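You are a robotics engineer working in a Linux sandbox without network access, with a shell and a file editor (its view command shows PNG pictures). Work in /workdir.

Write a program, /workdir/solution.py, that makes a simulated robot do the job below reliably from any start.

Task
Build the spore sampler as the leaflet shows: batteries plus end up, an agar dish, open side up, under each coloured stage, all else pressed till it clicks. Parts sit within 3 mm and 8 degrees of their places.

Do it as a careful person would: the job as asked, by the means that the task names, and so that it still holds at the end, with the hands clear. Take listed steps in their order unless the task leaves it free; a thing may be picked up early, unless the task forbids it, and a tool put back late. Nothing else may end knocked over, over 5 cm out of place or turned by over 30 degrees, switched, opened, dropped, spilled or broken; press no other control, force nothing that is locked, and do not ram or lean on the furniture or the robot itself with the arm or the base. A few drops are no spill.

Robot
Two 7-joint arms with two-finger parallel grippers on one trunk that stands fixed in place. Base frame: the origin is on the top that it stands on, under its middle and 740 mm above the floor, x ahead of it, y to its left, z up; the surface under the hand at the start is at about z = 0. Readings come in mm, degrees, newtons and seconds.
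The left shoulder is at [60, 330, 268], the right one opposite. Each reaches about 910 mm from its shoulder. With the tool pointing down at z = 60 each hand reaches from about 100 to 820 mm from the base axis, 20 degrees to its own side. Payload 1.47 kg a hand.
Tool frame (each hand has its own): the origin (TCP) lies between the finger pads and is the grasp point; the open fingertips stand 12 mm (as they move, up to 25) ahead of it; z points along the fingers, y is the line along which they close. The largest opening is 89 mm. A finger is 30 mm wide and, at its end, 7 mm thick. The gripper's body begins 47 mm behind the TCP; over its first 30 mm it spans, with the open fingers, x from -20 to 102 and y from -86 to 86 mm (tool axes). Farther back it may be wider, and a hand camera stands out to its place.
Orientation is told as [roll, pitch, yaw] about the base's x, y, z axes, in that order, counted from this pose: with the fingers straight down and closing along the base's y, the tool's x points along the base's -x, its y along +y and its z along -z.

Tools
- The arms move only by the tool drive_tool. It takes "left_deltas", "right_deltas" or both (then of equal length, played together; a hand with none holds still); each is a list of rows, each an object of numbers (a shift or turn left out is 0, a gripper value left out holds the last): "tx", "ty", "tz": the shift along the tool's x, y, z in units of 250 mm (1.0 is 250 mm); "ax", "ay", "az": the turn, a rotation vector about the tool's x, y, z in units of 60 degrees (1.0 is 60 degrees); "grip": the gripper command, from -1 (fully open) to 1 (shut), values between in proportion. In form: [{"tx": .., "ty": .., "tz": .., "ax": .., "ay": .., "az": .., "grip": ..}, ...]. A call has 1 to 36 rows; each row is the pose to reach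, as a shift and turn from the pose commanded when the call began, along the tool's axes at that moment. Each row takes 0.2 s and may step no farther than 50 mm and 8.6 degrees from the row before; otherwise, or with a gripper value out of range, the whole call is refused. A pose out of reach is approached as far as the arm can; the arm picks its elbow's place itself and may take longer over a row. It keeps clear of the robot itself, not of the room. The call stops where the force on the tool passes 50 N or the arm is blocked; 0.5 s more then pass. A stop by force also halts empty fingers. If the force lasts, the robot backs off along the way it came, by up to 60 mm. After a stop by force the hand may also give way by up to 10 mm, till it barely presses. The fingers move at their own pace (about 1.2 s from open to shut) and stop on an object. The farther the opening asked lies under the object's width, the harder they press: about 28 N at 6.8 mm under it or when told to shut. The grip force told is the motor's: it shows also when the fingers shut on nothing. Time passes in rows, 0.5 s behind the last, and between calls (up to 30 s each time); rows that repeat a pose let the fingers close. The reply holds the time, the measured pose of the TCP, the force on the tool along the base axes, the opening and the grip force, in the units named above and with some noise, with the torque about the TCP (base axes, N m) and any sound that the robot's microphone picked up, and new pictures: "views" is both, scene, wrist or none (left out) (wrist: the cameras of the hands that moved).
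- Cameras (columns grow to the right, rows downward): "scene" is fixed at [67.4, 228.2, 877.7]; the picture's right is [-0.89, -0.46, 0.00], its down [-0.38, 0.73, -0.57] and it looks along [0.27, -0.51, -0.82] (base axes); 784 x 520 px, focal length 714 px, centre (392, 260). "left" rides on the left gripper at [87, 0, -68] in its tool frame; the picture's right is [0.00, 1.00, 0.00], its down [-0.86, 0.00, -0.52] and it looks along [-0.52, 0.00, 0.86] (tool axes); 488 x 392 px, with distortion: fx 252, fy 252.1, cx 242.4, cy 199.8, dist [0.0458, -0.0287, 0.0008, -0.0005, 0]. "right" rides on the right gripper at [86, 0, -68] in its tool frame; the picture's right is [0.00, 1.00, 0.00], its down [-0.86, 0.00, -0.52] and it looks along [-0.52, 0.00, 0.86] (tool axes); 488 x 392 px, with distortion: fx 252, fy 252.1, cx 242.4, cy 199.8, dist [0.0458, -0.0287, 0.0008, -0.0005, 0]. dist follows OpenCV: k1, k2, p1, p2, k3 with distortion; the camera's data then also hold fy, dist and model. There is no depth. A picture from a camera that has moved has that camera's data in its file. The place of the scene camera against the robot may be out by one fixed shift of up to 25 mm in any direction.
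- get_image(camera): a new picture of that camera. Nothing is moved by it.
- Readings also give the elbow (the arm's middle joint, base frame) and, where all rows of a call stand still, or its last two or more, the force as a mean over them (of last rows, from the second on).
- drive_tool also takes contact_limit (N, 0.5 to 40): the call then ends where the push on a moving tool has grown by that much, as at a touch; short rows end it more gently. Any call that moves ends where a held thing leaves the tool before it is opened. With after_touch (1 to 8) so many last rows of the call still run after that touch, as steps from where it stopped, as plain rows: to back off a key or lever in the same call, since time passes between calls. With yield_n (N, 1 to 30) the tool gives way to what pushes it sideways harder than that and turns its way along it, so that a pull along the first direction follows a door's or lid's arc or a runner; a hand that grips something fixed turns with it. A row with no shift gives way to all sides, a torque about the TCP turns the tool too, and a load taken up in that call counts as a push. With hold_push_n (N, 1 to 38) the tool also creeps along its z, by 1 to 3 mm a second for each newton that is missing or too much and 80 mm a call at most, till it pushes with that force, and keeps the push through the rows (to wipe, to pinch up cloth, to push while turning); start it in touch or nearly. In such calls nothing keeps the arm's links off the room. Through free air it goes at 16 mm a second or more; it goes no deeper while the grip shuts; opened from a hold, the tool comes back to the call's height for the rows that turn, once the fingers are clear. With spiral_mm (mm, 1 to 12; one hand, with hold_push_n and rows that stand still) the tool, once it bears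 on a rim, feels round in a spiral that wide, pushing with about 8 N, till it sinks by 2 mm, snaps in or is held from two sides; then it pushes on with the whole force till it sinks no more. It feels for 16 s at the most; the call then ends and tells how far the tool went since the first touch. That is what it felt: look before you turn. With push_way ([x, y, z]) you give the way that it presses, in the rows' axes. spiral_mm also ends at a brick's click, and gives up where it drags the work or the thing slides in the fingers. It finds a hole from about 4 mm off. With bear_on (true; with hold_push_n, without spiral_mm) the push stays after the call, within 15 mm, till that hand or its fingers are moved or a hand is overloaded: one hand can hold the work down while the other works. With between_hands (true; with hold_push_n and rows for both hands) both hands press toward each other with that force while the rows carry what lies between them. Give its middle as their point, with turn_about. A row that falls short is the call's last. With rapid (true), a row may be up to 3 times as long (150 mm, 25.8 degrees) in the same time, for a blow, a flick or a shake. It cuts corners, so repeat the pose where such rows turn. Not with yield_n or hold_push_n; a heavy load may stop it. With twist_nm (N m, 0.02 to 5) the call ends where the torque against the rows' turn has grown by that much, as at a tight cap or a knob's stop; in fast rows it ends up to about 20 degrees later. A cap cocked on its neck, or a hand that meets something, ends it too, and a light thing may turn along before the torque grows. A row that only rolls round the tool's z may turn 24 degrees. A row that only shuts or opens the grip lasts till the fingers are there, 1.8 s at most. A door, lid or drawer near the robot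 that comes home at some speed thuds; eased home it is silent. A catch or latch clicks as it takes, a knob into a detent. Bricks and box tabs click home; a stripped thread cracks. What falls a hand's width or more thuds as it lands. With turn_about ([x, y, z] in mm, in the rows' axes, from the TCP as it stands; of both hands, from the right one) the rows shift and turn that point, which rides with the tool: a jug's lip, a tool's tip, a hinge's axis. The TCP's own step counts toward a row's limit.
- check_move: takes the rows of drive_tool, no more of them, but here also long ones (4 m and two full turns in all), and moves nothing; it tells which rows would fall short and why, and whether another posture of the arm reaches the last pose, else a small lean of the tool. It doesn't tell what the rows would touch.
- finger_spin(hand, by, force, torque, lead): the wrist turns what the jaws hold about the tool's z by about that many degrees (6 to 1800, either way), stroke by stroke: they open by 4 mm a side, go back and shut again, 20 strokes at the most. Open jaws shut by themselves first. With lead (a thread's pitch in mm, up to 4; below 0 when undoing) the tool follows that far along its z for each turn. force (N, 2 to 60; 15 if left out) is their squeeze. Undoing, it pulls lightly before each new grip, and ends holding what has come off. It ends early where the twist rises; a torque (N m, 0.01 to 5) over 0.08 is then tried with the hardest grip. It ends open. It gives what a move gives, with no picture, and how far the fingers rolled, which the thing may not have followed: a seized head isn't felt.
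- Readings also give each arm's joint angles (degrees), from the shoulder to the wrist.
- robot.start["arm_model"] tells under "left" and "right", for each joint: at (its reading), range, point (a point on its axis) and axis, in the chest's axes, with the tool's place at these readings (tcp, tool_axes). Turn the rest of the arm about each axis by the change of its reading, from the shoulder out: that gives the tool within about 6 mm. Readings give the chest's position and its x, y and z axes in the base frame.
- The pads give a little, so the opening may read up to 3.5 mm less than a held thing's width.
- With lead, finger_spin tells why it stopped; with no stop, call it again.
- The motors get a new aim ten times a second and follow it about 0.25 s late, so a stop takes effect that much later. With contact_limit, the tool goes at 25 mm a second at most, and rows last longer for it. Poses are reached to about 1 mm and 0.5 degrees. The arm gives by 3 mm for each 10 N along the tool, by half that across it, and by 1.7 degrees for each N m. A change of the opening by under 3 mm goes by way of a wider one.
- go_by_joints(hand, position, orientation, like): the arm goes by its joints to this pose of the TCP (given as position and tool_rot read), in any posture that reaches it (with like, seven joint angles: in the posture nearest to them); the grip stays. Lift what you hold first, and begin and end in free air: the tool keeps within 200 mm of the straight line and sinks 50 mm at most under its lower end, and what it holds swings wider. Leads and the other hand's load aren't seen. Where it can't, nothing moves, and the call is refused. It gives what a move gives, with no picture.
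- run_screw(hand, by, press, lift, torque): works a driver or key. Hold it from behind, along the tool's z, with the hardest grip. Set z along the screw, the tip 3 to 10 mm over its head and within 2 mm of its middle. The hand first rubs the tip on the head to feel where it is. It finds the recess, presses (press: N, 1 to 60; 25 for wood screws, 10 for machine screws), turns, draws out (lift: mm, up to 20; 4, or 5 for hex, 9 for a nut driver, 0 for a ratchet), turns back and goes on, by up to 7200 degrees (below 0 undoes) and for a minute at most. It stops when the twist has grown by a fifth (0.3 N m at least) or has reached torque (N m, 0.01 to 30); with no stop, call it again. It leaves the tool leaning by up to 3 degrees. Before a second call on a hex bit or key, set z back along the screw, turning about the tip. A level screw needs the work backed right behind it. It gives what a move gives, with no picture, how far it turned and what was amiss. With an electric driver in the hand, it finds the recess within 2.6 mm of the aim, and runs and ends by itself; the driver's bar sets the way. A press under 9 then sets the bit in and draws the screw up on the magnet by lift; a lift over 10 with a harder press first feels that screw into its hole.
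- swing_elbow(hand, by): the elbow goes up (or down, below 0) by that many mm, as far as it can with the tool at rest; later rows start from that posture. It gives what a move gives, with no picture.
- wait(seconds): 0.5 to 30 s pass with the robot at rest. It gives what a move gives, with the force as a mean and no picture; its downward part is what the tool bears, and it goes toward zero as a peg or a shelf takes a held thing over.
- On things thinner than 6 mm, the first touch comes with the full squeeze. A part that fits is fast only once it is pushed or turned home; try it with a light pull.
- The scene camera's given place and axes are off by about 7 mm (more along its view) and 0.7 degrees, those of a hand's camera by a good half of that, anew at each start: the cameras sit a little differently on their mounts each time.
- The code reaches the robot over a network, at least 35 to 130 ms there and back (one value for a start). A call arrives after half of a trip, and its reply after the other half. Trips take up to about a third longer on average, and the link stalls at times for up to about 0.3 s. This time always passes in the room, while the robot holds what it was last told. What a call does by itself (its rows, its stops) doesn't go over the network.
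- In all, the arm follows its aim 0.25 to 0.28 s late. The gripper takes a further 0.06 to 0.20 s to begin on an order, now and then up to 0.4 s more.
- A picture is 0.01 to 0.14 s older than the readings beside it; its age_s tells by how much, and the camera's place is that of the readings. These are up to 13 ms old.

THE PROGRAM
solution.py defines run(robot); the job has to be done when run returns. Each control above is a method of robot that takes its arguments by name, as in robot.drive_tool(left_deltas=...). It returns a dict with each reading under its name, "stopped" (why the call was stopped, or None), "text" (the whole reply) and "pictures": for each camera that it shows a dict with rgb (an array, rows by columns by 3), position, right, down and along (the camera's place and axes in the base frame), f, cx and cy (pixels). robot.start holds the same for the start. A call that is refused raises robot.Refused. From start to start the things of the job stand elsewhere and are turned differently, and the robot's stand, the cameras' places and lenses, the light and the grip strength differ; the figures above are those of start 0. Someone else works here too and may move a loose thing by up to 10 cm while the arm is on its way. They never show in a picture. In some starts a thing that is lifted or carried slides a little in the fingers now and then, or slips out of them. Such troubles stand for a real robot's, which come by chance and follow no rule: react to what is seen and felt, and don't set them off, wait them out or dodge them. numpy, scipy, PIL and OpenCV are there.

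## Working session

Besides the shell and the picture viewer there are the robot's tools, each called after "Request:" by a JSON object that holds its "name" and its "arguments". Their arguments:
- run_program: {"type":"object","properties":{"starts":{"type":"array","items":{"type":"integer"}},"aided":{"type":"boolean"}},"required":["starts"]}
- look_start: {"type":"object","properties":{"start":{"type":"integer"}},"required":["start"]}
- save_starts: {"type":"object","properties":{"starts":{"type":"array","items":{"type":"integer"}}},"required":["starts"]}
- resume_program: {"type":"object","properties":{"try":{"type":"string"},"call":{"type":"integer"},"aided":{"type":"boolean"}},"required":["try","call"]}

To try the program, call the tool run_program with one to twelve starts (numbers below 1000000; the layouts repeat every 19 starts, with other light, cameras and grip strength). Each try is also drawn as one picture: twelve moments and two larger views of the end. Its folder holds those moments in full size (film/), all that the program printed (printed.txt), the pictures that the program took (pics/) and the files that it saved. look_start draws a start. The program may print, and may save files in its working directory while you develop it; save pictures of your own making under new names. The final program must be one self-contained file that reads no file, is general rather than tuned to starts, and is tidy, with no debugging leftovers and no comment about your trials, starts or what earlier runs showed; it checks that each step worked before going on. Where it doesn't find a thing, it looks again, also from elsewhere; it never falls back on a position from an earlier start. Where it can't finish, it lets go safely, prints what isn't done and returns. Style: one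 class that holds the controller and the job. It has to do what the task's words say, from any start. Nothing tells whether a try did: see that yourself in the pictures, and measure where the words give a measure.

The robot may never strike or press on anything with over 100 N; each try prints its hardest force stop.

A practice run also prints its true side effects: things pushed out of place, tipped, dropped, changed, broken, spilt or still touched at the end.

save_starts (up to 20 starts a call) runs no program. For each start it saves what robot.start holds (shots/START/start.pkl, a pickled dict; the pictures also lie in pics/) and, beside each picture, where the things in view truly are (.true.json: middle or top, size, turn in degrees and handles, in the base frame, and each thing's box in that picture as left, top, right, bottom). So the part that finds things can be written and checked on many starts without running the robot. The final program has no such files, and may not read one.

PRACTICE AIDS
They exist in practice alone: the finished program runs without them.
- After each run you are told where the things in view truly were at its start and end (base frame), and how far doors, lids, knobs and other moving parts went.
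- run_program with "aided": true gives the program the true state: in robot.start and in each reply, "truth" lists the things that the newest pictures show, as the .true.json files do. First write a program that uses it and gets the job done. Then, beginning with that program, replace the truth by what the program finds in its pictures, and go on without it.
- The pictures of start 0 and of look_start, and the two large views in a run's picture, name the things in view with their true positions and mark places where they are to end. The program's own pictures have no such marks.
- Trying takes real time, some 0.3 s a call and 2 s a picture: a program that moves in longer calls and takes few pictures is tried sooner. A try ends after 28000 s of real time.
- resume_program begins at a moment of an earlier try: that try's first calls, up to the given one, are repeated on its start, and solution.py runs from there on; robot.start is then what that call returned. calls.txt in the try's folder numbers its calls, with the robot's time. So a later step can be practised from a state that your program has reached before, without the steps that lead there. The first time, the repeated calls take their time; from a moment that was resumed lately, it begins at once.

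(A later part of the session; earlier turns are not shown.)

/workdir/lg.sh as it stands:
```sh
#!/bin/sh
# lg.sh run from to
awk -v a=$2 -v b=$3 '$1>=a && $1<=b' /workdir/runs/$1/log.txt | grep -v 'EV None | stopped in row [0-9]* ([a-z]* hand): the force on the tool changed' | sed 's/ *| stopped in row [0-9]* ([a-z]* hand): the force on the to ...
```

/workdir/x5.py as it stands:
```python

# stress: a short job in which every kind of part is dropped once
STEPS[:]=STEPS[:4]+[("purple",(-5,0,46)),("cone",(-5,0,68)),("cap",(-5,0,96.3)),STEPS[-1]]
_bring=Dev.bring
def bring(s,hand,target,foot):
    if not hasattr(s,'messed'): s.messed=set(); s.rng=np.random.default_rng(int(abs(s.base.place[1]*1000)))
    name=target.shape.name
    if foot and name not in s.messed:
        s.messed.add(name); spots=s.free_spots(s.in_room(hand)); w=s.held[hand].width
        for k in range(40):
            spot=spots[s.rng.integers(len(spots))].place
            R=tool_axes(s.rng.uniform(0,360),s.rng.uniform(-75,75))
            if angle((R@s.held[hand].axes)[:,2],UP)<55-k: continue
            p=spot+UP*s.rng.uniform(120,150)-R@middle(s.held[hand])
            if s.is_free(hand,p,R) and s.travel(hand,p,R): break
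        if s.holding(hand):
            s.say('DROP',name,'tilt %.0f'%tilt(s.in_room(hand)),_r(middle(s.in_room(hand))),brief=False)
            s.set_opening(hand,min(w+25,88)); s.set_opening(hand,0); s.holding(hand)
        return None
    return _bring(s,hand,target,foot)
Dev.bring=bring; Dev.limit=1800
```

Request:
{"name": "run_program", "arguments": {"starts": [57,58,61,62,63,64,65,66,67,68,69,70], "aided": true}}

```text
start 57: the program ran to its end; ended at 982 s after 359 calls; force stops 0; side effects: none; picture: runs/030_start57/film.png
truly, at the start (base frame, mm): sampler base middle [415.0, -246.0, 35.0], turned 105.0 degrees; agar dish middle [304.0, -667.0, 8.0], turned -94.0 degrees; agar dish middle [277.0, -560.0, 17.0], turned -68.0 degrees; agar dish middle [271.0, -448.0, 17.0], turned 136.0 degrees; agar dish middle [134.0, -471.0, 8.0], turned 177.0 degrees; agar dish middle [421.0, -553.0, 17.0], turned 146.0 degrees; sampler battery middle [422.0, -484.0, 34.0], turned 113.0 degrees; sampler battery middle [201.0, -633.0, 25.0], turned 164.0 degrees; purple jet stage middle [207.0, -122.0, 23.0], turned 20.0 degrees; blue jet stage middle [563.0, 0.0, 14.0], turned -13.0 degrees; green jet stage middle [483.0, -85.0, 23.0], turned -90.0 degrees; yellow jet stage middle [378.0, 5.0, 23.0], turned -90.0 degrees; red jet stage middle [294.0, -77.0, 23.0], turned 59.0 degrees; inlet cone middle [276.0, -213.0, 29.0], turned -127.0 degrees; dust cap middle [446.0, -415.0, 17.0], turned 3.0 degrees; flow meter middle [205.0, -41.0, 47.0], turned -154.0 degrees
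truly, at the end (base frame, mm): sampler base middle [415.0, -246.0, 35.0], turned 105.0 degrees; agar dish middle [304.0, -667.0, 8.0], turned -94.0 degrees; agar dish middle [277.0, -560.0, 17.0], turned -68.0 degrees; agar dish middle [271.0, -448.0, 17.0], turned 136.0 degrees; agar dish middle [134.0, -471.0, 8.0], turned 177.0 degrees; agar dish middle [421.0, -554.0, 17.0], turned 146.0 degrees; sampler battery middle [383.0, -187.0, 46.0], turned -75.0 degrees; sampler battery middle [413.0, -178.0, 46.0], turned 16.0 degrees; purple jet stage middle [207.0, -122.0, 23.0], turned 20.0 degrees; blue jet stage middle [563.0, 0.0, 14.0], turned -13.0 degrees; green jet stage middle [483.0, -85.0, 23.0], turned -90.0 degrees; yellow jet stage middle [378.0, 5.0, 23.0], turned -90.0 degrees; red jet stage middle [294.0, -77.0, 23.0], turned 59.0 degrees; inlet cone middle [276.0, -213.0, 29.0], turned -127.0 degrees; dust cap middle [446.0, -415.0, 17.0], turned 3.0 degrees; flow meter middle [205.0, -41.0, 47.0], turned -154.0 degrees
Not fitted: battery cover, agar dish, purple stage, inlet cone, dust cap, flow meter
359 982s END t 982 net 0 pops 0
60 112s survey base [414.9, -245.6, 8.3] yaw 105 match 0.95 missing {} cpu 47
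77 165s   EV thud | None w 50.9
79 168s seek [470.2, -471.5, 130.6] {'battery': 1}
87 179s   found [28, 31] battery [480.2, -531.5, 22.4] tilt 90.7 like 0.64 match 0.89 ERR[0.2, 0.6, 0.1] tilt90 cpu 13
87 179s plan battery [480.2, -531.5, 22.4] tilt 91 right cost 22.8 lean 45/46 w 26 open 38 seat False cpu 11.7
116 242s seek [357.4, -489.6, 33.1] {'battery': 1}
125 253s   found [37, 40] battery [356.7, -490.4, 9.0] til
t 982 calls 359 pics 124 cpu 964 net 0 pops 0

start 58: the program ran to its end; ended at 1707 s after 1052 calls; force stops 0; side effects: none; picture: runs/030_start58/film.png
truly, at the start (base frame, mm): sampler base middle [393.0, -130.0, 35.0], turned -90.0 degrees; agar dish middle [484.0, -94.0, 17.0], turned 66.0 degrees; agar dish middle [490.0, -202.0, 17.0], turned -60.0 degrees; agar dish middle [341.0, -273.0, 17.0], turned -177.0 degrees; agar dish middle [269.0, -496.0, 8.0], turned -80.0 degrees; agar dish middle [175.0, -333.0, 13.0], turned 9.0 degrees; sampler battery middle [447.0, -374.0, 34.0], turned 104.0 degrees; sampler battery middle [311.0, -34.0, 34.0], turned -147.0 degrees; purple jet stage middle [181.0, -135.0, 21.0], turned -151.0 degrees; blue jet stage middle [473.0, 146.0, 23.0], turned -52.0 degrees; green jet stage middle [471.0, 20.0, 23.0], turned -154.0 degrees; yellow jet stage middle [361.0, 118.0, 23.0], turned -167.0 degrees; red jet stage middle [248.0, 114.0, 23.0], turned 8.0 degrees; inlet cone middle [197.0, -15.0, 29.0], turned -91.0 degrees; dust cap middle [367.0, 49.0, 17.0], turned -176.0 degrees; flow meter middle [373.0, -366.0, 47.0], turned -59.0 degrees
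truly, at the end (base frame, mm): sampler base middle [393.0, -130.0, 35.0], turned -90.0 degrees; agar dish middle [293.0, 98.0, 17.0], turned -139.0 degrees; agar dish middle [341.0, -273.0, 17.0], turned -177.0 degrees; agar dish middle [269.0, -496.0, 8.0], turned -80.0 degrees; agar dish middle [174.0, -333.0, 13.0], turned 9.0 degrees; purple jet stage middle [393.0, -125.0, 69.0], turned 131.0 degrees; blue jet stage middle [473.0, 146.0, 23.0], turned -52.0 degrees; green jet stage middle [471.0, 20.0, 23.0], turned -154.0 degrees; yellow jet stage middle [361.0, 118.0, 23.0], turned -167.0 degrees; red jet stage middle [248.0, 114.0, 23.0], turned 8.0 degrees; inlet cone middle [393.0, -126.0, 97.0], turned -79.0 degrees; dust cap middle [393.0, -125.0, 125.0], turned 70.0 degrees; flow meter middle [393.0, -56.0, 80.0], turned -34.0 degrees; battery cover middle [393.0, -196.0, 66.0], turned 90.0 degrees
Joints that didn't click: 2
1052 1707s END t 1707 net 3 pops 2
78 169s   EV thud | None w 51.0
80 172s seek [453.0, -329.5, 133.0] {'battery': 1}
88 182s   found [29, 32] battery [388.6, -293.7, 22.3] tilt 91.0 like 0.63 match 0.84 ERR[0.1, -0.9, -0.2] tilt90 cpu 16
88 182s plan battery [388.6, -293.7, 22.3] tilt 91 right cost 22.3 lean 79/14 w 26 open 33 seat False cpu 37.5
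114 243s seek [447.0, -285.4, 21.9] {'battery': 1}
123 254s   found [38, 41] battery [447.3, -310.7, 21.5] tilt 90.4 like 0.51 match 0.78 ERR[0.3, -0.8, -0.7] tilt90 cpu 17
123 254s pla
t 1707 calls 1052 pics 207 cpu 488 net 3 pops 2

start 61: the program ran to its end; ended at 850 s after 307 calls; force stops 0; side effects: none; picture: runs/030_start61/film.png
truly, at the start (base frame, mm): sampler base middle [393.0, 20.0, 35.0], turned -90.0 degrees; agar dish middle [543.0, -246.0, 12.0], turned -145.0 degrees; agar dish middle [370.0, -273.0, 17.0], turned 179.0 degrees; agar dish middle [373.0, -118.0, 17.0], turned -4.0 degrees; agar dish middle [225.0, -41.0, 17.0], turned -163.0 degrees; agar dish middle [302.0, -18.0, 17.0], turned 169.0 degrees; sampler battery middle [217.0, -194.0, 34.0], turned -13.0 degrees; sampler battery middle [189.0, -322.0, 13.0], turned 179.0 degrees; purple jet stage middle [385.0, 193.0, 23.0], turned -135.0 degrees; blue jet stage middle [468.0, 305.0, 23.0], turned -90.0 degrees; green jet stage middle [483.0, 215.0, 23.0], turned -90.0 degrees; yellow jet stage middle [378.0, 305.0, 23.0], turned -90.0 degrees; red jet stage middle [143.0, 153.0, 14.0], turned 98.0 degrees; inlet cone middle [242.0, 84.0, 29.0], turned -14.0 degrees; dust cap middle [248.0, -103.0, 17.0], turned -92.0 degrees; flow meter middle [325.0, -246.0, 47.0], turned 57.0 degrees
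truly, at the end (base frame, mm): sampler base middle [393.0, 20.0, 35.0], turned -90.0 degrees; agar dish middle [544.0, -246.0, 12.0], turned -145.0 degrees; agar dish middle [370.0, -273.0, 17.0], turned 179.0 degrees; agar dish middle [373.0, -118.0, 17.0], turned -4.0 degrees; agar dish middle [225.0, -41.0, 17.0], turned -163.0 degrees; agar dish middle [302.0, -18.0, 17.0], turned 169.0 degrees; sampler battery middle [237.0, -220.0, 34.0], turned -177.0 degrees; sampler battery middle [189.0, -322.0, 13.0], turned 179.0 degrees; purple jet stage middle [385.0, 193.0, 23.0], turned -135.0 degrees; blue jet stage middle [468.0, 305.0, 23.0], turned -90.0 degrees; green jet stage middle [483.0, 215.0, 23.0], turned -90.0 degrees; yellow jet stage middle [378.0, 305.0, 23.0], turned -90.0 degrees; red jet stage middle [143.0, 153.0, 14.0], turned 98.0 degrees; inlet cone middle [242.0, 84.0, 29.0], turned -14.0 degrees; dust cap middle [248.0, -103.0, 17.0], turned -92.0 degrees; flow meter middle [325.0, -246.0, 47.0], turned 57.0 degrees
Not fitted: battery, battery, battery cover, agar dish, purple stage, inlet cone, dust cap, flow meter
307 850s END t 850 net 0 pops 0
75 155s GO refused left [267.5, -190.2, 180.0] it found no way there; nothing moved
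80 164s   EV thud | None w 51.1
82 167s seek [219.5, -189.7, 135.9] {'battery': 1}
93 183s   found [29, 32] battery [272.0, -208.2, 22.6] tilt 91.9 like 0.58 match 0.85 ERR[-0.5, 0.7, -0.2] tilt90 cpu 17
93 183s plan battery [272.0, -208.2, 22.6] tilt 92 left cost 17.6 lean 88/4 w 26 open 38 seat False cpu 28.9
98 218s seek [292.6, -222.6, 21.8] {'battery': 1}
108 233s   found [35, 38] battery [271.9, -208.2, 22.
t 850 calls 307 pics 107 cpu 586 net 0 pops 0

start 62: the program ran to its end; ended at 1223 s after 587 calls; force stops 0; side effects: none; picture: runs/030_start62/film.png
truly, at the start (base frame, mm): sampler base middle [394.0, -87.0, 35.0], turned -166.0 degrees; agar dish middle [328.0, 25.0, 17.0], turned -32.0 degrees; agar dish middle [374.0, -238.0, 17.0], turned -36.0 degrees; agar dish middle [385.0, -307.0, 17.0], turned 129.0 degrees; agar dish middle [302.0, -363.0, 12.0], turned -171.0 degrees; agar dish middle [173.0, -257.0, 12.0], turned 146.0 degrees; sampler battery middle [313.0, -251.0, 34.0], turned 178.0 degrees; sampler battery middle [571.0, -301.0, 13.0], turned -99.0 degrees; purple jet stage middle [417.0, 81.0, 23.0], turned 40.0 degrees; blue jet stage middle [505.0, 246.0, 23.0], turned 85.0 degrees; green jet stage middle [483.0, 165.0, 23.0], turned -90.0 degrees; yellow jet stage middle [383.0, 174.0, 23.0], turned -33.0 degrees; red jet stage middle [178.0, 55.0, 20.0], turned -159.0 degrees; inlet cone middle [218.0, 156.0, 29.0], turned -109.0 degrees; dust cap middle [215.0, -186.0, 17.0], turned 45.0 degrees; flow meter middle [307.0, 96.0, 47.0], turned -144.0 degrees
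truly, at the end (base frame, mm): sampler base middle [394.0, -87.0, 35.0], turned -166.0 degrees; agar dish middle [328.0, 25.0, 17.0], turned -32.0 degrees; agar dish middle [374.0, -238.0, 17.0], turned -36.0 degrees; agar dish middle [385.0, -307.0, 17.0], turned 129.0 degrees; agar dish middle [302.0, -363.0, 12.0], turned -171.0 degrees; agar dish middle [172.0, -257.0, 12.0], turned 146.0 degrees; sampler battery middle [326.0, -88.0, 46.0], turned -34.0 degrees; sampler battery middle [334.0, -119.0, 46.0], turned -128.0 degrees; purple jet stage middle [417.0, 81.0, 23.0], turned 40.0 degrees; blue jet stage middle [505.0, 246.0, 23.0], turned 85.0 degrees; green jet stage middle [483.0, 165.0, 23.0], turned -90.0 degrees; yellow jet stage middle [335.0, 139.0, 23.0], turned -23.0 degrees; red jet stage middle [178.0, 55.0, 20.0], turned -160.0 degrees; inlet cone middle [218.0, 156.0, 29.0], turned -109.0 degrees; dust cap middle [215.0, -186.0, 17.0], turned 45.0 degrees; flow meter middle [307.0, 96.0, 47.0], turned -144.0 degrees
Not fitted: battery cover, agar dish, purple stage, inlet cone, dust cap, flow meter
587 1222s END t 1222 net 0 pops 0
76 166s seek [280.2, 167.4, 132.8] {'battery': 1}
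84 178s   found [29, 32] battery [274.9, 125.7, 58.2] tilt 167.8 like 0.51 match 0.77 ERR[-1.6, -0.5, -0.1] tilt168 cpu 3
84 178s plan battery [274.9, 125.7, 58.2] tilt 168 right cost 23.4 lean 135/34 w 26 open 38 seat False cpu 31.8
105 239s   held v36 battery [297.9, 238.4, 104.0] tilt 90.6 like 0.54 match 0.76 ERR[-1.2, -0.8, 0.7] tilt90 change [0.8, 0.5, -1.
114 256s seek [570.4, -301.5, 13.0] {'battery': 1}
124 270s   found [38, 41] battery 
t 1222 calls 587 pics 159 cpu 496 net 0 pops 0

start 63: the program ran to its end; ended at 1800 s after 1034 calls; force stops 0; side effects: sp inlet is still touched; picture: runs/030_start63/film.png
truly, at the start (base frame, mm): sampler base middle [393.0, -130.0, 35.0], turned -90.0 degrees; agar dish middle [296.0, -406.0, 17.0], turned -113.0 degrees; agar dish middle [418.0, -413.0, 17.0], turned -26.0 degrees; agar dish middle [485.0, -182.0, 17.0], turned -149.0 degrees; agar dish middle [225.0, -342.0, 17.0], turned 172.0 degrees; agar dish middle [123.0, -79.0, 8.0], turned -96.0 degrees; sampler battery middle [303.0, -139.0, 34.0], turned 102.0 degrees; sampler battery middle [258.0, 6.0, 34.0], turned 144.0 degrees; purple jet stage middle [280.0, -202.0, 23.0], turned 75.0 degrees; blue jet stage middle [536.0, 156.0, 21.0], turned -172.0 degrees; green jet stage middle [487.0, 28.0, 23.0], turned -176.0 degrees; yellow jet stage middle [197.0, 117.0, 23.0], turned -97.0 degrees; red jet stage middle [366.0, 26.0, 23.0], turned -27.0 degrees; inlet cone middle [165.0, -210.0, 25.0], turned 104.0 degrees; dust cap middle [381.0, 94.0, 17.0], turned 164.0 degrees; flow meter middle [304.0, -298.0, 47.0], turned 136.0 degrees
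truly, at the end (base frame, mm): sampler base middle [393.0, -130.0, 35.0], turned -90.0 degrees; agar dish middle [296.0, -406.0, 17.0], turned -113.0 degrees; agar dish middle [418.0, -413.0, 17.0], turned -26.0 degrees; agar dish middle [225.0, -342.0, 17.0], turned 172.0 degrees; agar dish middle [123.0, -79.0, 8.0], turned -96.0 degrees; purple jet stage middle [393.0, -125.0, 69.0], turned -154.0 degrees; green jet stage middle [487.0, 28.0, 23.0], turned -176.0 degrees; yellow jet stage middle [197.0, 117.0, 23.0], turned -97.0 degrees; red jet stage middle [367.0, 25.0, 23.0], turned -27.0 degrees; inlet cone middle [393.0, -125.0, 97.0], turned 146.0 degrees; dust cap middle [381.0, 94.0, 17.0], turned 164.0 degrees; flow meter middle [262.0, -270.0, 19.0], turned 55.0 degrees; battery cover middle [393.0, -196.0, 66.0], turned 91.0 degrees; spore sampler parts board middle [358.0, -130.0, 13.0], turned -90.0 degrees; spore sampler leaflet middle [629.0, -130.0, 133.0], turned -90.0 degrees; yellow t-shirt middle [356.0, 295.0, 29.0]
75 163s   EV thud | None w 50.6
77 166s seek [365.7, -384.6, 109.7] {'battery': 1}
89 185s   gone [29, 30, 31, 32] flow meter [303.5, -299.0, 9.0] tilt 0.0 like 0.33 match 0.83 ERR[41.5, -29.0, 27.4] tilt90
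89 185s   found [29, 32] battery [351.9, -332.6, 22.4] tilt 91.7 like 0.55 match 0.79 ERR[-0.3, -0.5, -0.3] tilt90 cpu 43
89 185s   found [29, 32] flow meter [293.1, -292.5, 18.4] tilt 90.4 like 0.43 match 0.78 ERR[0.4, -1.2, -0.9] tilt90 cpu 43
89 185s plan battery [351.9, -332.6, 22.4] tilt
t 1800 calls 1034 pics 221 cpu 824 net 2 pops 1

start 64: the program ran to its end; ended at 1803 s after 666 calls; force stops 0; side effects: none; picture: runs/030_start64/film.png
truly, at the start (base frame, mm): sampler base middle [393.0, 120.0, 35.0], turned -90.0 degrees; agar dish middle [576.0, -167.0, 8.0], turned -117.0 degrees; agar dish middle [481.0, -142.0, 17.0], turned -78.0 degrees; agar dish middle [103.0, -56.0, 8.0], turned -136.0 degrees; agar dish middle [289.0, -307.0, 8.0], turned 122.0 degrees; agar dish middle [146.0, -148.0, 8.0], turned -167.0 degrees; sampler battery middle [408.0, -42.0, 34.0], turned 159.0 degrees; sampler battery middle [413.0, -166.0, 34.0], turned 67.0 degrees; purple jet stage middle [226.0, 365.0, 23.0], turned 11.0 degrees; blue jet stage middle [492.0, 403.0, 23.0], turned 22.0 degrees; green jet stage middle [483.0, 315.0, 23.0], turned -90.0 degrees; yellow jet stage middle [381.0, 361.0, 23.0], turned 109.0 degrees; red jet stage middle [303.0, 355.0, 23.0], turned -90.0 degrees; inlet cone middle [269.0, 192.0, 29.0], turned 89.0 degrees; dust cap middle [353.0, 283.0, 17.0], turned -67.0 degrees; flow meter middle [306.0, 65.0, 47.0], turned 140.0 degrees
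truly, at the end (base frame, mm): sampler base middle [392.0, 121.0, 35.0], turned -90.0 degrees; agar dish middle [576.0, -167.0, 8.0], turned -117.0 degrees; agar dish middle [481.0, -142.0, 17.0], turned -78.0 degrees; agar dish middle [103.0, -56.0, 8.0], turned -136.0 degrees; agar dish middle [289.0, -307.0, 8.0], turned 122.0 degrees; agar dish middle [146.0, -148.0, 8.0], turned -167.0 degrees; sampler battery middle [376.0, 56.0, 46.0], turned -47.0 degrees; sampler battery middle [408.0, 55.0, 46.0], turned 6.0 degrees; purple jet stage middle [226.0, 366.0, 23.0], turned 11.0 degrees; yellow jet stage middle [381.0, 361.0, 23.0], turned 108.0 degrees; red jet stage middle [303.0, 355.0, 23.0], turned -90.0 degrees; inlet cone middle [269.0, 192.0, 29.0], turned 89.0 degrees; dust cap middle [353.0, 283.0, 17.0], turned -67.0 degrees; flow meter middle [306.0, 65.0, 47.0], turned 140.0 degrees; battery cover middle [364.0, -149.0, 31.0], turned 2.0 degrees; spore sampler parts board middle [358.0, 120.0, 13.0], turned -90.0 degrees
78 160s   EV thud | None w 51.0
80 162s seek [232.0, -18.7, 133.9] {'battery': 1}
89 177s   found [29, 32] battery [261.4, 35.1, 22.1] tilt 90.0 like 0.54 match 0.80 ERR[0.7, 0.7, 0.1] tilt90 cpu 20
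89 177s plan battery [261.4, 35.1, 22.1] tilt 90 left cost 28.7 lean 90/8 w 50 open 62 seat False cpu 57.1
105 228s   held v36 battery [240.5, 2.0, 100.6] tilt 90.4 like 0.52 match 0.81 ERR[1.6, 2.1, -1.5] tilt92 change [-1.7, 0.7, 1.0] 
117 247s seek [238.5, -24.8, 21.9] {'battery': 1}
126 260s   fo
t 1803 calls 666 pics 248 cpu 982 net 0 pops 0

start 65: the program ran to its end; ended at 1629 s after 762 calls; force stops 0; side effects: none; picture: runs/030_start65/film.png
truly, at the start (base frame, mm): sampler base middle [393.0, -280.0, 35.0], turned -90.0 degrees; agar dish middle [486.0, -278.0, 17.0], turned 42.0 degrees; agar dish middle [478.0, -352.0, 17.0], turned 170.0 degrees; agar dish middle [202.0, -336.0, 17.0], turned 163.0 degrees; agar dish middle [292.0, -393.0, 17.0], turned -113.0 degrees; agar dish middle [180.0, -222.0, 14.0], turned -97.0 degrees; sampler battery middle [111.0, -453.0, 25.0], turned -163.0 degrees; sampler battery middle [413.0, -544.0, 34.0], turned -106.0 degrees; purple jet stage middle [403.0, -97.0, 23.0], turned 9.0 degrees; blue jet stage middle [588.0, -15.0, 14.0], turned 164.0 degrees; green jet stage middle [432.0, -11.0, 23.0], turned -89.0 degrees; yellow jet stage middle [233.0, -38.0, 23.0], turned 33.0 degrees; red jet stage middle [319.0, -70.0, 23.0], turned -5.0 degrees; inlet cone middle [196.0, -133.0, 29.0], turned -65.0 degrees; dust cap middle [300.0, -167.0, 17.0], turned 8.0 degrees; flow meter middle [309.0, -251.0, 47.0], turned 140.0 degrees
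truly, at the end (base frame, mm): sampler base middle [393.0, -280.0, 35.0], turned -90.0 degrees; agar dish middle [428.0, -569.0, 17.0], turned -15.0 degrees; agar dish middle [202.0, -336.0, 17.0], turned 163.0 degrees; agar dish middle [292.0, -393.0, 17.0], turned -113.0 degrees; agar dish middle [179.0, -222.0, 14.0], turned -97.0 degrees; purple jet stage middle [393.0, -275.0, 69.0], turned 74.0 degrees; blue jet stage middle [588.0, -15.0, 14.0], turned 164.0 degrees; green jet stage middle [432.0, -11.0, 23.0], turned -89.0 degrees; yellow jet stage middle [233.0, -38.0, 23.0], turned 33.0 degrees; red jet stage middle [319.0, -70.0, 23.0], turned -5.0 degrees; inlet cone middle [479.0, -100.0, 28.0], turned 70.0 degrees; dust cap middle [300.0, -167.0, 17.0], turned 8.0 degrees; flow meter middle [309.0, -251.0, 47.0], turned 140.0 degrees; battery cover middle [393.0, -346.0, 66.0], turned -90.0 degrees
Not fitted: inlet cone, dust cap, flow meter
762 1629s END t 1629 net 2 pops 0
77 173s   EV thud | None w 50.8
79 175s seek [470.7, -109.4, 139.9] {'battery': 1}
87 186s   found [28, 31] battery [479.9, -145.1, 21.9] tilt 90.4 like 0.47 match 0.79 ERR[-0.2, 0.3, -0.3] tilt90 cpu 29
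87 186s plan battery [479.9, -145.1, 21.9] tilt 90 right cost 20.7 lean 45/45 w 26 open 38 seat False cpu 11.9
114 256s seek [477.1, -130.1, 33.1] {'battery': 1}
123 267s   found [37, 40] battery [477.4, -130.0, 9.0] tilt 0.0 like 0.52 match 0.80 ERR[0.4, -0.0, -0.1] tilt0 cpu 2
190 365s   EV th
t 1629 calls 762 pics 231 cpu 704 net 2 pops 0

start 66: the program ran to its end; ended at 1665 s after 653 calls; force stops 0; side effects: none; picture: runs/030_start66/film.png
truly, at the start (base frame, mm): sampler base middle [365.0, -103.0, 35.0], turned 88.0 degrees; agar dish middle [301.0, -247.0, 17.0], turned 31.0 degrees; agar dish middle [471.0, -104.0, 17.0], turned 161.0 degrees; agar dish middle [235.0, -232.0, 17.0], turned 105.0 degrees; agar dish middle [451.0, -316.0, 17.0], turned 95.0 degrees; agar dish middle [148.0, -247.0, 8.0], turned -127.0 degrees; sampler battery middle [398.0, -266.0, 34.0], turned -70.0 degrees; sampler battery middle [104.0, -111.0, 25.0], turned -163.0 degrees; purple jet stage middle [470.0, 8.0, 23.0], turned 107.0 degrees; blue jet stage middle [468.0, 205.0, 23.0], turned -90.0 degrees; green jet stage middle [176.0, 140.0, 20.0], turned 174.0 degrees; yellow jet stage middle [388.0, 195.0, 23.0], turned -73.0 degrees; red jet stage middle [303.0, 155.0, 23.0], turned -90.0 degrees; inlet cone middle [316.0, 62.0, 29.0], turned -10.0 degrees; dust cap middle [219.0, -93.0, 17.0], turned -3.0 degrees; flow meter middle [454.0, 84.0, 47.0], turned 147.0 degrees
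truly, at the end (base frame, mm): sampler base middle [365.0, -103.0, 35.0], turned 88.0 degrees; agar dish middle [301.0, -247.0, 17.0], turned 31.0 degrees; agar dish middle [471.0, -104.0, 17.0], turned 161.0 degrees; agar dish middle [235.0, -232.0, 17.0], turned 105.0 degrees; agar dish middle [451.0, -316.0, 17.0], turned 95.0 degrees; agar dish middle [148.0, -247.0, 8.0], turned -127.0 degrees; sampler battery middle [383.0, -37.0, 46.0], turned 123.0 degrees; sampler battery middle [351.0, -37.0, 46.0], turned -120.0 degrees; purple jet stage middle [470.0, 8.0, 23.0], turned 107.0 degrees; blue jet stage middle [468.0, 205.0, 23.0], turned -90.0 degrees; green jet stage middle [176.0, 140.0, 20.0], turned 174.0 degrees; yellow jet stage middle [388.0, 195.0, 23.0], turned -73.0 degrees; red jet stage middle [303.0, 155.0, 23.0], turned -90.0 degrees; inlet cone middle [316.0, 62.0, 29.0], turned -10.0 degrees; dust cap middle [219.0, -93.0, 17.0], turned -3.0 degrees; flow meter middle [454.0, 84.0, 47.0], turned 147.0 degrees
Not fitted: battery cover, agar dish, purple stage, inlet cone, dust cap, flow meter
653 1665s END t 1665 net 0 pops 0
73 154s GO refused left [323.9, -322.6, 220.0] it found no way there; nothing moved
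76 161s   EV thud | None w 50.8
78 164s seek [282.7, -367.9, 142.8] {'battery': 1}
90 182s   found [29, 32] battery [308.5, -317.1, 21.4] tilt 90.4 like 0.52 match 0.79 ERR[0.6, 0.5, -0.7] tilt90 cpu 16
122 249s plan battery [308.5, -317.1, 21.4] tilt 90 left cost 27.1 lean 70/20 w 26 open 38 seat False cpu 5.9
143 284s   held v43 battery [239.2, -350.7, 47.1] tilt 0.7 like 0.25 match 0.70 ERR[-0.9, -0.9, -4.0] t
t 1665 calls 653 pics 226 cpu 1176 net 0 pops 0

start 67: the program ran to its end; ended at 1805 s after 731 calls; force stops 0; side effects: none; picture: runs/030_start67/film.png
truly, at the start (base frame, mm): sampler base middle [393.0, -180.0, 35.0], turned -90.0 degrees; agar dish middle [344.0, -550.0, 8.0], turned -88.0 degrees; agar dish middle [459.0, -366.0, 17.0], turned -94.0 degrees; agar dish middle [225.0, -376.0, 17.0], turned -141.0 degrees; agar dish middle [492.0, -272.0, 17.0], turned 163.0 degrees; sampler battery middle [281.0, -315.0, 34.0], turned -178.0 degrees; sampler battery middle [394.0, -460.0, 34.0], turned 18.0 degrees; purple jet stage middle [397.0, -12.0, 23.0], turned -126.0 degrees; blue jet stage middle [468.0, 105.0, 23.0], turned -90.0 degrees; green jet stage middle [260.0, -114.0, 23.0], turned 112.0 degrees; yellow jet stage middle [378.0, 105.0, 23.0], turned -90.0 degrees; red jet stage middle [158.0, -160.0, 14.0], turned -67.0 degrees; inlet cone middle [175.0, 45.0, 26.0], turned -131.0 degrees; dust cap middle [191.0, -230.0, 17.0], turned 69.0 degrees; flow meter middle [155.0, -27.0, 38.0], turned -58.0 degrees; battery cover middle [373.0, -374.0, 20.0], turned 65.0 degrees
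truly, at the end (base frame, mm): sampler base middle [393.0, -180.0, 35.0], turned -90.0 degrees; agar dish middle [344.0, -550.0, 8.0], turned -88.0 degrees; agar dish middle [461.0, -367.0, 17.0], turned -93.0 degrees; agar dish middle [225.0, -376.0, 17.0], turned -141.0 degrees; agar dish middle [492.0, -272.0, 17.0], turned 163.0 degrees; agar dish middle [106.0, -459.0, 8.0], turned -35.0 degrees; sampler battery middle [378.0, -246.0, 46.0], turned -20.0 degrees; sampler battery middle [410.0, -246.0, 46.0], turned 93.0 degrees; purple jet stage middle [397.0, -12.0, 23.0], turned -126.0 degrees; blue jet stage middle [468.0, 105.0, 23.0], turned -90.0 degrees; green jet stage middle [260.0, -114.0, 23.0], turned 112.0 degrees; yellow jet stage middle [378.0, 105.0, 23.0], turned -90.0 degrees; red jet stage middle [158.0, -160.0, 14.0], turned -67.0 degrees; inlet cone middle [174.0, 45.0, 26.0], turned -131.0 degrees; dust cap middle [191.0, -230.0, 17.0], turned 69.0 degrees; flow meter middle [155.0, -27.0, 38.0], turned -58.0 degrees
72 161s GO refused left [297.8, -0.8, 180.0] it found no way there; nothing moved
75 163s GO refused left [297.8, -0.8, 220.0] it found no way there; nothing moved
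78 165s GO refused left [297.8, -0.8, 260.0] it found no way there; nothing moved
80 166s GO refused left [293.6, 5.1, 165.2] it found no way there; nothing moved
82 167s GO refused left [293.6, 5.1, 165.2] it found no way there; nothing moved
82 167s travel False left [190.2, -48.3, 260.0] -> [297.8, -0.8, 165.2] cpu 0.9
84 173s   EV
t 1804 calls 731 pics 234 cpu 1273 net 0 pops 0

start 68: the program ran to its end; ended at 1219 s after 812 calls; force stops 0; side effects: none; picture: runs/030_start68/film.png
truly, at the start (base frame, mm): sampler base middle [393.0, -80.0, 35.0], turned -90.0 degrees; agar dish middle [491.0, -165.0, 17.0], turned 43.0 degrees; agar dish middle [195.0, -208.0, 17.0], turned -54.0 degrees; agar dish middle [387.0, -335.0, 17.0], turned -43.0 degrees; agar dish middle [173.0, -281.0, 12.0], turned -45.0 degrees; agar dish middle [297.0, -98.0, 17.0], turned -71.0 degrees; sampler battery middle [148.0, -43.0, 25.0], turned -125.0 degrees; sampler battery middle [572.0, -340.0, 25.0], turned -10.0 degrees; purple jet stage middle [378.0, 81.0, 23.0], turned -49.0 degrees; blue jet stage middle [468.0, 205.0, 23.0], turned -90.0 degrees; green jet stage middle [544.0, 182.0, 19.0], turned -101.0 degrees; yellow jet stage middle [390.0, 201.0, 23.0], turned 23.0 degrees; red jet stage middle [283.0, 129.0, 23.0], turned -13.0 degrees; inlet cone middle [179.0, 164.0, 27.0], turned -62.0 degrees; dust cap middle [299.0, -225.0, 17.0], turned 144.0 degrees; flow meter middle [203.0, -19.0, 47.0], turned -10.0 degrees
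truly, at the end (base frame, mm): sampler base middle [393.0, -80.0, 35.0], turned -90.0 degrees; agar dish middle [195.0, -208.0, 17.0], turned -54.0 degrees; agar dish middle [387.0, -335.0, 17.0], turned -43.0 degrees; agar dish middle [172.0, -281.0, 12.0], turned -45.0 degrees; agar dish middle [266.0, -182.0, 17.0], turned -89.0 degrees; purple jet stage middle [393.0, -75.0, 69.0], turned -66.0 degrees; blue jet stage middle [468.0, 205.0, 23.0], turned -90.0 degrees; green jet stage middle [545.0, 182.0, 19.0], turned -101.0 degrees; yellow jet stage middle [390.0, 201.0, 23.0], turned 23.0 degrees; red jet stage middle [283.0, 129.0, 23.0], turned -13.0 degrees; inlet cone middle [393.0, -75.0, 97.0], turned 76.0 degrees; dust cap middle [393.0, -75.0, 114.0], turned -142.0 degrees; flow meter middle [393.0, -6.0, 80.0], turned -170.0 degrees; battery cover middle [393.0, -146.0, 66.0], turned 90.0 degrees
Joints that didn't click: 1
812 1219s END t 1219 net 4 pops 1
81 177s   EV thud | None w 51.0
83 180s seek [489.0, 48.9, 132.1] {'battery': 1}
91 189s   found [29, 32] battery [463.0, 98.8, 21.3] tilt 90.9 like 0.56 match 0.79 ERR[0.7, -1.0, -1.0] tilt90 cpu 24
91 189s plan battery [463.0, 98.8, 21.3] tilt 91 right cost 22.3 lean 45/46 w 26 open 38 seat False cpu 14.9
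120 260s seek [477.6, 99.0, 33.1] {'battery': 1}
129 271s   found [38, 41] battery [478.3, 97.5, 9.0] tilt 0.0 like 0.54 match 0.79 ERR[0.3, -1.5, -0.1] tilt0 cpu 2
184 344s seek [265.1, -435
t 1219 calls 812 pics 152 cpu 249 net 4 pops 1

start 69: the program ran to its end; ended at 1803 s after 874 calls; force stops 0; side effects: sp inlet is still touched; picture: runs/030_start69/film.png
truly, at the start (base frame, mm): sampler base middle [393.0, -280.0, 35.0], turned -90.0 degrees; agar dish middle [535.0, -551.0, 14.0], turned 82.0 degrees; agar dish middle [53.0, -545.0, 8.0], turned -87.0 degrees; agar dish middle [314.0, -304.0, 17.0], turned -50.0 degrees; agar dish middle [162.0, -641.0, 8.0], turned 113.0 degrees; agar dish middle [449.0, -473.0, 17.0], turned -150.0 degrees; sampler battery middle [228.0, -487.0, 34.0], turned 37.0 degrees; purple jet stage middle [213.0, -22.0, 23.0], turned 125.0 degrees; blue jet stage middle [502.0, 4.0, 23.0], turned -123.0 degrees; green jet stage middle [483.0, -85.0, 23.0], turned -90.0 degrees; yellow jet stage middle [408.0, 0.0, 23.0], turned 180.0 degrees; red jet stage middle [380.0, -103.0, 23.0], turned -137.0 degrees; inlet cone middle [227.0, -129.0, 29.0], turned -135.0 degrees; dust cap middle [326.0, -494.0, 17.0], turned 72.0 degrees; flow meter middle [153.0, -224.0, 38.0], turned -172.0 degrees; battery cover middle [258.0, -550.0, 20.0], turned -90.0 degrees
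truly, at the end (base frame, mm): sampler base middle [393.0, -280.0, 35.0], turned -90.0 degrees; agar dish middle [536.0, -551.0, 14.0], turned 81.0 degrees; agar dish middle [53.0, -545.0, 8.0], turned -87.0 degrees; agar dish middle [304.0, -12.0, 17.0], turned 103.0 degrees; agar dish middle [162.0, -641.0, 8.0], turned 113.0 degrees; purple jet stage middle [393.0, -275.0, 69.0], turned -64.0 degrees; blue jet stage middle [502.0, 4.0, 23.0], turned -123.0 degrees; green jet stage middle [483.0, -85.0, 23.0], turned -90.0 degrees; yellow jet stage middle [408.0, 0.0, 23.0], turned 180.0 degrees; red jet stage middle [380.0, -103.0, 23.0], turned -137.0 degrees; inlet cone middle [258.0, -101.0, 47.0], turned 90.0 degrees; dust cap middle [326.0, -494.0, 17.0], turned 72.0 degrees; flow meter middle [153.0, -224.0, 38.0], turned -172.0 degrees; battery cover middle [393.0, -346.0, 66.0], turned 90.0 degrees; spore sampler parts board middle [358.0, -280.0, 13.0], turned -90.0 degrees; yellow t-shirt middle [356.0, 145.0, 29.0]
76 160s GO refused right [256.0, -357.6, 180.0] it found no way there; nothing moved
79 167s   EV thud | None w 50.4
81 170s seek [274.9, -424.7, 154.7] {'battery': 1}
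89 180s   found [28, 31] battery [243.7, -391.3, 22.2] tilt 90.5 like 0.56 match 0.64 ERR[1.0, -0.7, -0.1] tilt90 cpu 20
89 180s plan battery [243.7, -391.3, 22.2] tilt 91 right cost 26.4 lean 90/45 w 50 open 62 seat False cpu 19.2
119 250s seek [293.0, -400.8, 21.9] {'battery': 1}
128 261s   found [37, 40] battery [268.3, -398.4,
t 1803 calls 874 pics 238 cpu 839 net 2 pops 0

start 70: the program ran to its end; ended at 1824 s after 991 calls; force stops 0; side effects: none; picture: runs/030_start70/film.png
truly, at the start (base frame, mm): sampler base middle [451.0, -35.0, 35.0], turned -100.0 degrees; agar dish middle [337.0, -116.0, 17.0], turned -177.0 degrees; agar dish middle [126.0, -115.0, 8.0], turned 4.0 degrees; agar dish middle [177.0, -265.0, 13.0], turned -176.0 degrees; agar dish middle [348.0, -247.0, 17.0], turned 64.0 degrees; agar dish middle [595.0, -374.0, 8.0], turned 80.0 degrees; sampler battery middle [150.0, 52.0, 13.0], turned 89.0 degrees; sampler battery middle [312.0, -482.0, 25.0], turned 161.0 degrees; purple jet stage middle [256.0, -21.0, 23.0], turned 32.0 degrees; blue jet stage middle [536.0, 195.0, 21.0], turned -176.0 degrees; green jet stage middle [483.0, 115.0, 23.0], turned -90.0 degrees; yellow jet stage middle [378.0, 205.0, 23.0], turned -90.0 degrees; red jet stage middle [284.0, 164.0, 23.0], turned 31.0 degrees; inlet cone middle [311.0, 71.0, 29.0], turned -67.0 degrees; dust cap middle [217.0, -95.0, 17.0], turned 13.0 degrees; flow meter middle [332.0, -61.0, 47.0], turned 117.0 degrees
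truly, at the end (base frame, mm): sampler base middle [452.0, -35.0, 35.0], turned -100.0 degrees; agar dish middle [401.0, -323.0, 17.0], turned -33.0 degrees; agar dish middle [126.0, -115.0, 8.0], turned 4.0 degrees; agar dish middle [175.0, -265.0, 13.0], turned -175.0 degrees; agar dish middle [595.0, -374.0, 8.0], turned 80.0 degrees; purple jet stage middle [452.0, -30.0, 69.0], turned 120.0 degrees; blue jet stage middle [537.0, 195.0, 21.0], turned -176.0 degrees; green jet stage middle [483.0, 115.0, 23.0], turned -90.0 degrees; yellow jet stage middle [378.0, 205.0, 23.0], turned -90.0 degrees; red jet stage middle [284.0, 164.0, 23.0], turned 31.0 degrees; inlet cone middle [452.0, -29.0, 97.0], turned 129.0 degrees; dust cap middle [452.0, -29.0, 113.0], turned 69.0 degrees; flow meter middle [338.0, 63.0, 19.0], turned -12.0 degrees; battery cover middle [440.0, -100.0, 66.0], turned -100.0 degrees; yellow t-shirt middle [356.0, 345.0, 29.0]
62 118s seek [150.8, 52.2, 12.4] {'battery': 1}
70 162s   found [26, 29] battery [175.9, 52.0, 12.5] tilt 90.2 like 0.50 match 0.75 ERR[1.0, 0.2, -0.6] tilt90 cpu 17
70 162s plan battery [175.9, 52.0, 12.5] tilt 90 left cost 16.7 lean 88/8 w 26 open 38 seat False cpu 20.4
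99 233s seek [293.0, -199.7, 21.9] {'battery': 1}
108 247s   found [35, 38] battery [270.4, -199.3, 21.1] tilt 90.4 like 0.46 match 0.75 ERR[0.3, 0.6, -1.1] tilt90 cpu 24
108 247s plan battery [270.4, -199.3, 21.1] tilt 90 left
t 1824 calls 991 pics 206 cpu 646 net 3 pops 3
```

```bash
cd /workdir; cat > sv.sh <<'E'
#!/bin/sh
# sv.sh run [from to]: recovery events
awk -v a=${2:-0} -v b=${3:-99999} '$1>=a && $1<=b' /workdir/runs/$1/log.txt | grep -E "== inst|DROP|found|gone|False|plan|EV (pop|snap, pop)|left the tool|FAILED|ABORT|follow|END|pushed|lower |held.*change \[[^0]" | sed 's/, / /g; s/  */ /g; s/battery cover/cover/; s/\.[0-9] / /g; s/\.[0-9]\]/]/g; s/stopped.*held thing left.*w/LEFT TOOL w/; s/ like / l/; s/ match / m/; s/ F \[.*//; s/^\([0-9]*\) [0-9]*s/\1/' | cut -c1-135
E
chmod +x sv.sh; ./sv.sh 030_start57; echo; ./sv.sh 030_start61
```

```text
20 GO refused left [-40 760 380] it found no way there; nothing moved
60 == install battery
60 plan battery [421 -484 9] tilt 0 right cost 13 lean 0/0 w 26 open 38 seat True cpu 5.0
76 DROP battery tilt 52 [477 -489 145]
87 found [28 31] battery [480 -531 22] tilt 90 l0.64 m0.89 ERR[0 0 0] tilt90 cpu 13
87 plan battery [480 -531 22] tilt 91 right cost 22 lean 45/46 w 26 open 38 seat False cpu 11.7
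114 lower battery True from [0 -0 41] to [-0 -0 0]
125 found [37 40] battery [356 -490 9] tilt 0 l0.58 m0.82 ERR[-0 0 -0] tilt0 cpu 2
125 plan battery [356 -490 9] tilt 0 right cost 11 lean 0/0 w 26 open 38 seat True cpu 4.4
146 lower battery True from [-0 0 42] to [0 -0 0]
149 == install battery
149 plan battery [200 -632 0] tilt 0 right cost 11 lean 0/0 w 26 open 38 seat True cpu 4.9
176 lower battery True from [0 -0 41] to [0 0 0]
179 == install cover
187 found [53 56] cover [173 -388 8] tilt 9 l0.58 m0.66 cpu 6
187 plan cover [173 -388 8] tilt 9 right cost 21 lean 37/30 w 77 open 89 seat True cpu 18.1
203 DROP cover tilt 62 [477 -488 144]
214 found [60 63] cover [444 -505 17] tilt 9 l0.70 m0.80 cpu 5
214 plan cover [444 -505 17] tilt 10 right cost 7 lean 0/10 w 43 open 55 seat True cpu 6.5
249 lower cover True from [0 -0 10] to [-2 -1 0]
260 found [72 75] cover [385 -100 30] tilt 179 l0.73 m0.84 cpu 14
260 plan cover [385 -100 30] tilt 180 None cpu 49.4
268 found [76 79] cover [385 -100 30] tilt 179 l0.72 m0.81 cpu 14
268 plan cover [385 -100 30] tilt 180 None cpu 49.7
276 found [80 83] cover [385 -100 30] tilt 179 l0.73 m0.84 cpu 13
276 plan cover [385 -100 30] tilt 180 None cpu 47.5
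284 found [84 87] cover [385 -100 30] tilt 179 l0.71 m0.82 cpu 14
284 plan cover [385 -100 30] tilt 180 None cpu 51.9
292 found [88 91] cover [385 -100 30] tilt 179 l0.73 m0.87 cpu 14
292 plan cover [385 -100 30] tilt 180 None cpu 54.0
300 found [92 95] cover [385 -100 31] tilt 179 l0.72 m0.86 cpu 15
300 plan cover [385 -100 31] tilt 180 None cpu 54.2
308 found [96 99] cover [385 -100 31] tilt 179 l0.72 m0.86 cpu 15
308 plan cover [385 -100 31] tilt 180 None cpu 59.7
316 found [100 103] cover [385 -100 30] tilt 179 l0.73 m0.87 cpu 16
316 plan cover [385 -100 30] tilt 180 None cpu 55.5
324 found [104 107] cover [385 -100 31] tilt 179 l0.73 m0.85 cpu 15
324 plan cover [385 -100 31] tilt 179 None cpu 53.9
332 found [108 111] cover [385 -100 30] tilt 179 l0.71 m0.86 cpu 15
332 plan cover [385 -100 30] tilt 180 None cpu 53.8
340 found [112 115] cover [385 -100 30] tilt 179 l0.72 m0.83 cpu 15
340 plan cover [385 -100 30] tilt 180 None cpu 53.5
348 found [116 119] cover [385 -100 30] tilt 179 l0.72 m0.83 cpu 15
348 plan cover [385 -100 30] tilt 180 None cpu 52.5
356 found [120 123] cover [385 -100 30] tilt 179 l0.72 m0.84 cpu 15
356 FAILED cover
359 END t 982 net 0 pops 0

61 == install battery
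61 plan battery [216 -193 9] tilt 0 left cost 11 lean 0/0 w 26 open 38 seat True cpu 3.6
75 GO refused left [267 -190 180] it found no way there; nothing moved
79 DROP battery tilt 48 [238 -190 151]
93 found [29 32] battery [272 -208 22] tilt 91 l0.58 m0.85 ERR[-0 0 -0] tilt90 cpu 17
93 plan battery [272 -208 22] tilt 92 left cost 17 lean 88/4 w 26 open 38 seat False cpu 28.9
108 found [35 38] battery [271 -208 22] tilt 91 l0.58 m0.88 ERR[-0 0 0] tilt90 cpu 15
108 plan battery [271 -208 22] tilt 91 left cost 17 lean 88/3 w 26 open 38 seat False cpu 26.4
123 found [41 44] battery [272 -208 22] tilt 91 l0.60 m0.86 ERR[-0 0 -0] tilt90 cpu 14
123 plan battery [272 -208 22] tilt 91 left cost 17 lean 88/3 w 26 open 38 seat False cpu 27.0
138 found [47 50] battery [272 -207 22] tilt 91 l0.60 m0.86 ERR[-0 1 0] tilt90 cpu 13
138 plan battery [272 -207 22] tilt 91 left cost 17 lean 88/3 w 26 open 38 seat False cpu 26.9
153 found [53 56] battery [272 -208 22] tilt 91 l0.61 m0.88 ERR[-0 0 0] tilt90 cpu 12
153 plan battery [272 -208 22] tilt 91 left cost 17 lean 88/3 w 26 open 38 seat False cpu 27.2
168 found [59 62] battery [272 -208 22] tilt 91 l0.57 m0.86 ERR[-0 0 0] tilt90 cpu 11
168 plan battery [272 -208 22] tilt 91 left cost 17 lean 88/3 w 26 open 38 seat False cpu 27.2
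183 found [65 68] battery [272 -208 22] tilt 91 l0.60 m0.89 ERR[-0 0 -0] tilt90 cpu 13
183 plan battery [272 -208 22] tilt 91 left cost 17 lean 88/3 w 26 open 38 seat False cpu 27.3
198 found [71 74] battery [272 -208 22] tilt 91 l0.58 m0.89 ERR[-0 0 0] tilt90 cpu 13
198 plan battery [272 -208 22] tilt 91 left cost 17 lean 88/3 w 26 open 38 seat False cpu 27.0
213 found [77 80] battery [272 -208 22] tilt 91 l0.57 m0.87 ERR[-0 0 0] tilt90 cpu 12
213 plan battery [272 -208 22] tilt 91 left cost 17 lean 88/3 w 26 open 38 seat False cpu 26.3
228 found [83 86] battery [272 -208 22] tilt 91 l0.56 m0.88 ERR[-0 0 0] tilt90 cpu 14
228 plan battery [272 -208 22] tilt 91 left cost 17 lean 88/3 w 26 open 38 seat False cpu 27.6
231 plan battery [268 -205 22] tilt 91 left cost 15 lean 88/3 w 26 open 38 seat False cpu 28.4
236 plan battery [272 -208 22] tilt 91 left cost 15 lean 88/3 w 26 open 38 seat False cpu 28.9
258 lower battery True from [-0 -0 41] to [0 0 1]
270 found [94 97] battery [238 -217 21] tilt 90 l0.50 m0.87 ERR[-0 1 -0] tilt90 cpu 18
270 plan battery [238 -217 21] tilt 90 left cost 21 lean 45/45 w 26 open 38 seat False cpu 10.0
293 lower battery True from [-0 -0 41] to [-0 0 1]
304 found [103 106] battery [237 -219 9] tilt 0 l0.42 m0.80 ERR[0 0 -0] tilt0 cpu 2
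304 FAILED battery
307 END t 850 net 0 pops 0
```

```bash
cd /workdir; ./lg.sh 030_start61 93 110; ./lg.sh 030_start61 226 240; ./lg.sh 030_start57 214 260
```

```text
93 183s found [29 32] battery [272.0 -208.2 22.6] tilt 91.9 like 0.58 match 0.85 ERR[-0.5 0.7 -0.2] tilt90 cpu 17
93 183s seek done {}
93 183s plan battery [272.0 -208.2 22.6] tilt 92 left cost 17.6 lean 88/4 w 26 open 38 seat False cpu 28.9
96 216s sight v33 battery [272.4 -208.1 22.6] tilt 91.9 like 0.40 match 0.61 ERR[-0.4 0.4 -0.2] tilt90 moved [0.4 0.0 -0.0]
98 218s sight v34 battery [271.7 -202.9 22.6] tilt 91.9 like 0.05 match 0.49 ERR[-2.7 3.6 -0.2] tilt90 moved [-0.7 5.3 -0.0]
98 218s seek [292.6 -222.6 21.8] {'battery': 1}
108 233s found [35 38] battery [271.9 -208.2 22.8] tilt 91.2 like 0.58 match 0.88 ERR[-0.5 0.8 0.3] tilt90 cpu 15
108 233s seek done {}
108 233s plan battery [271.9 -208.2 22.8] tilt 91 left cost 17.0 lean 88/3 w 26 open 38 seat False cpu 26.4
228 625s found [83 86] battery [272.0 -208.2 22.7] tilt 91.1 like 0.56 match 0.88 ERR[-0.4 0.8 0.3] tilt90 cpu 14
228 625s seek done {}
228 625s plan battery [272.0 -208.2 22.7] tilt 91 left cost 17.0 lean 88/3 w 26 open 38 seat False cpu 27.6
231 658s sight v87 battery [268.5 -205.0 22.7] tilt 91.1 like 0.25 match 0.54 ERR[-4.3 3.4 0.3] tilt90 moved [-3.5 3.2 -0.0]
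231 658s plan battery [268.5 -205.0 22.7] tilt 91 left cost 15.9 lean 88/3 w 26 open 38 seat False cpu 28.4
236 693s sight v88 battery [272.1 -208.1 22.7] tilt 91.1 like 0.57 match 0.88 ERR[-0.3 0.9 0.3] tilt90 moved [3.6 -3.1 0.0]
236 693s plan battery [272.1 -208.1 22.7] tilt 91 left cost 15.9 lean 88/3 w 26 open 38 seat False cpu 28.9
239 724s sight v89 battery [272.2 -208.2 22.7] tilt 91.1 like 0.55 match 0.82 ERR[-0.1 0.9 0.3] tilt90 moved [0.1 -0.1 0.0]
214 416s found [60 63] battery cover [444.7 -505.0 17.2] tilt 9.7 like 0.70 match 0.80 cpu 5
214 416s seek done {}
214 416s plan battery cover [444.7 -505.0 17.2] tilt 10 right cost 7.5 lean 0/10 w 43 open 55 seat True cpu 6.5
217 432s sight v64 battery cover [444.8 -505.0 17.2] tilt 9.7 like 0.66 match 0.99 moved [0.1 0.0 0.0]
219 433s sight v65 battery cover [444.8 -504.9 17.2] tilt 9.7 like 0.65 match 0.83 moved [-0.1 0.1 0.0]
223 439s grip True w 42.9 at [447.1 -499.1 43.3]
224 439s gripped v66 battery cover [445.9 -504.9 17.1] tilt 9.7 like 0.65 match 0.83 change [0.1 0.0 0.1] appears [-0.3 0.1 0.4] 0.1 deg
227 443s held v67 battery cover [396.9 -181.0 134.5] tilt 0.2 like 0.65 match 0.83 change [0.0 0.0 0.0] 0.0 deg
227 443s sight v67 base [414.5 -246.0 8.3] tilt 0.1 like 0.70 match 0.88 ERR[-0.5 0.1 -1.2] tilt0 moved [-0.2 -0.1 -0.1]
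231 449s held v68 battery cover [397.8 -182.0 134.2] tilt 0.1 like 0.65 match 0.83 change [0.0 0.0 0.0] 0.0 deg
231 449s sight v68 base [414.3 -245.9 8.1] tilt 0.1 like 0.73 match 0.90 ERR[-0.7 0.1 -1.4] tilt0 moved [-0.2 0.0 -0.1]
235 456s held v69 battery cover [397.3 -182.7 134.5] tilt 0.2 like 0.65 match 0.83 change [0.0 0.0 0.0] 0.0 deg
235 456s sight v69 base [414.7 -245.7 8.2] tilt 0.1 like 0.73 match 0.93 ERR[-0.3 0.3 -1.3] tilt0 moved [0.4 0.2 0.0]
239 464s held v70 battery cover [387.6 -98.8 89.0] tilt 0.1 like 0.65 match 0.83 change [0.0 0.0 0.0] 0.0 deg
243 470s held v71 battery cover [387.6 -99.9 20.6] tilt 0.1 like 0.65 match 0.83 change [0.0 0.0 0.0] 0.0 deg
249 478s lower battery cover True from [0.1 -0.3 10.8] to [-2.1 -1.3 0.5] F [0.2 0.4 0.3] un 0
251 480s seek [387.4 -99.6 19.6] {'cover': 1}
260 491s found [72 75] battery cover [385.1 -100.0 30.8] tilt 179.6 like 0.73 match 0.84 cpu 14
260 491s seek done {}
260 491s plan battery cover [385.1 -100.0 30.8] tilt 180 None cpu 49.4
260 491s seek [385.1 -100.1 20.2] {'cover': 1}
```

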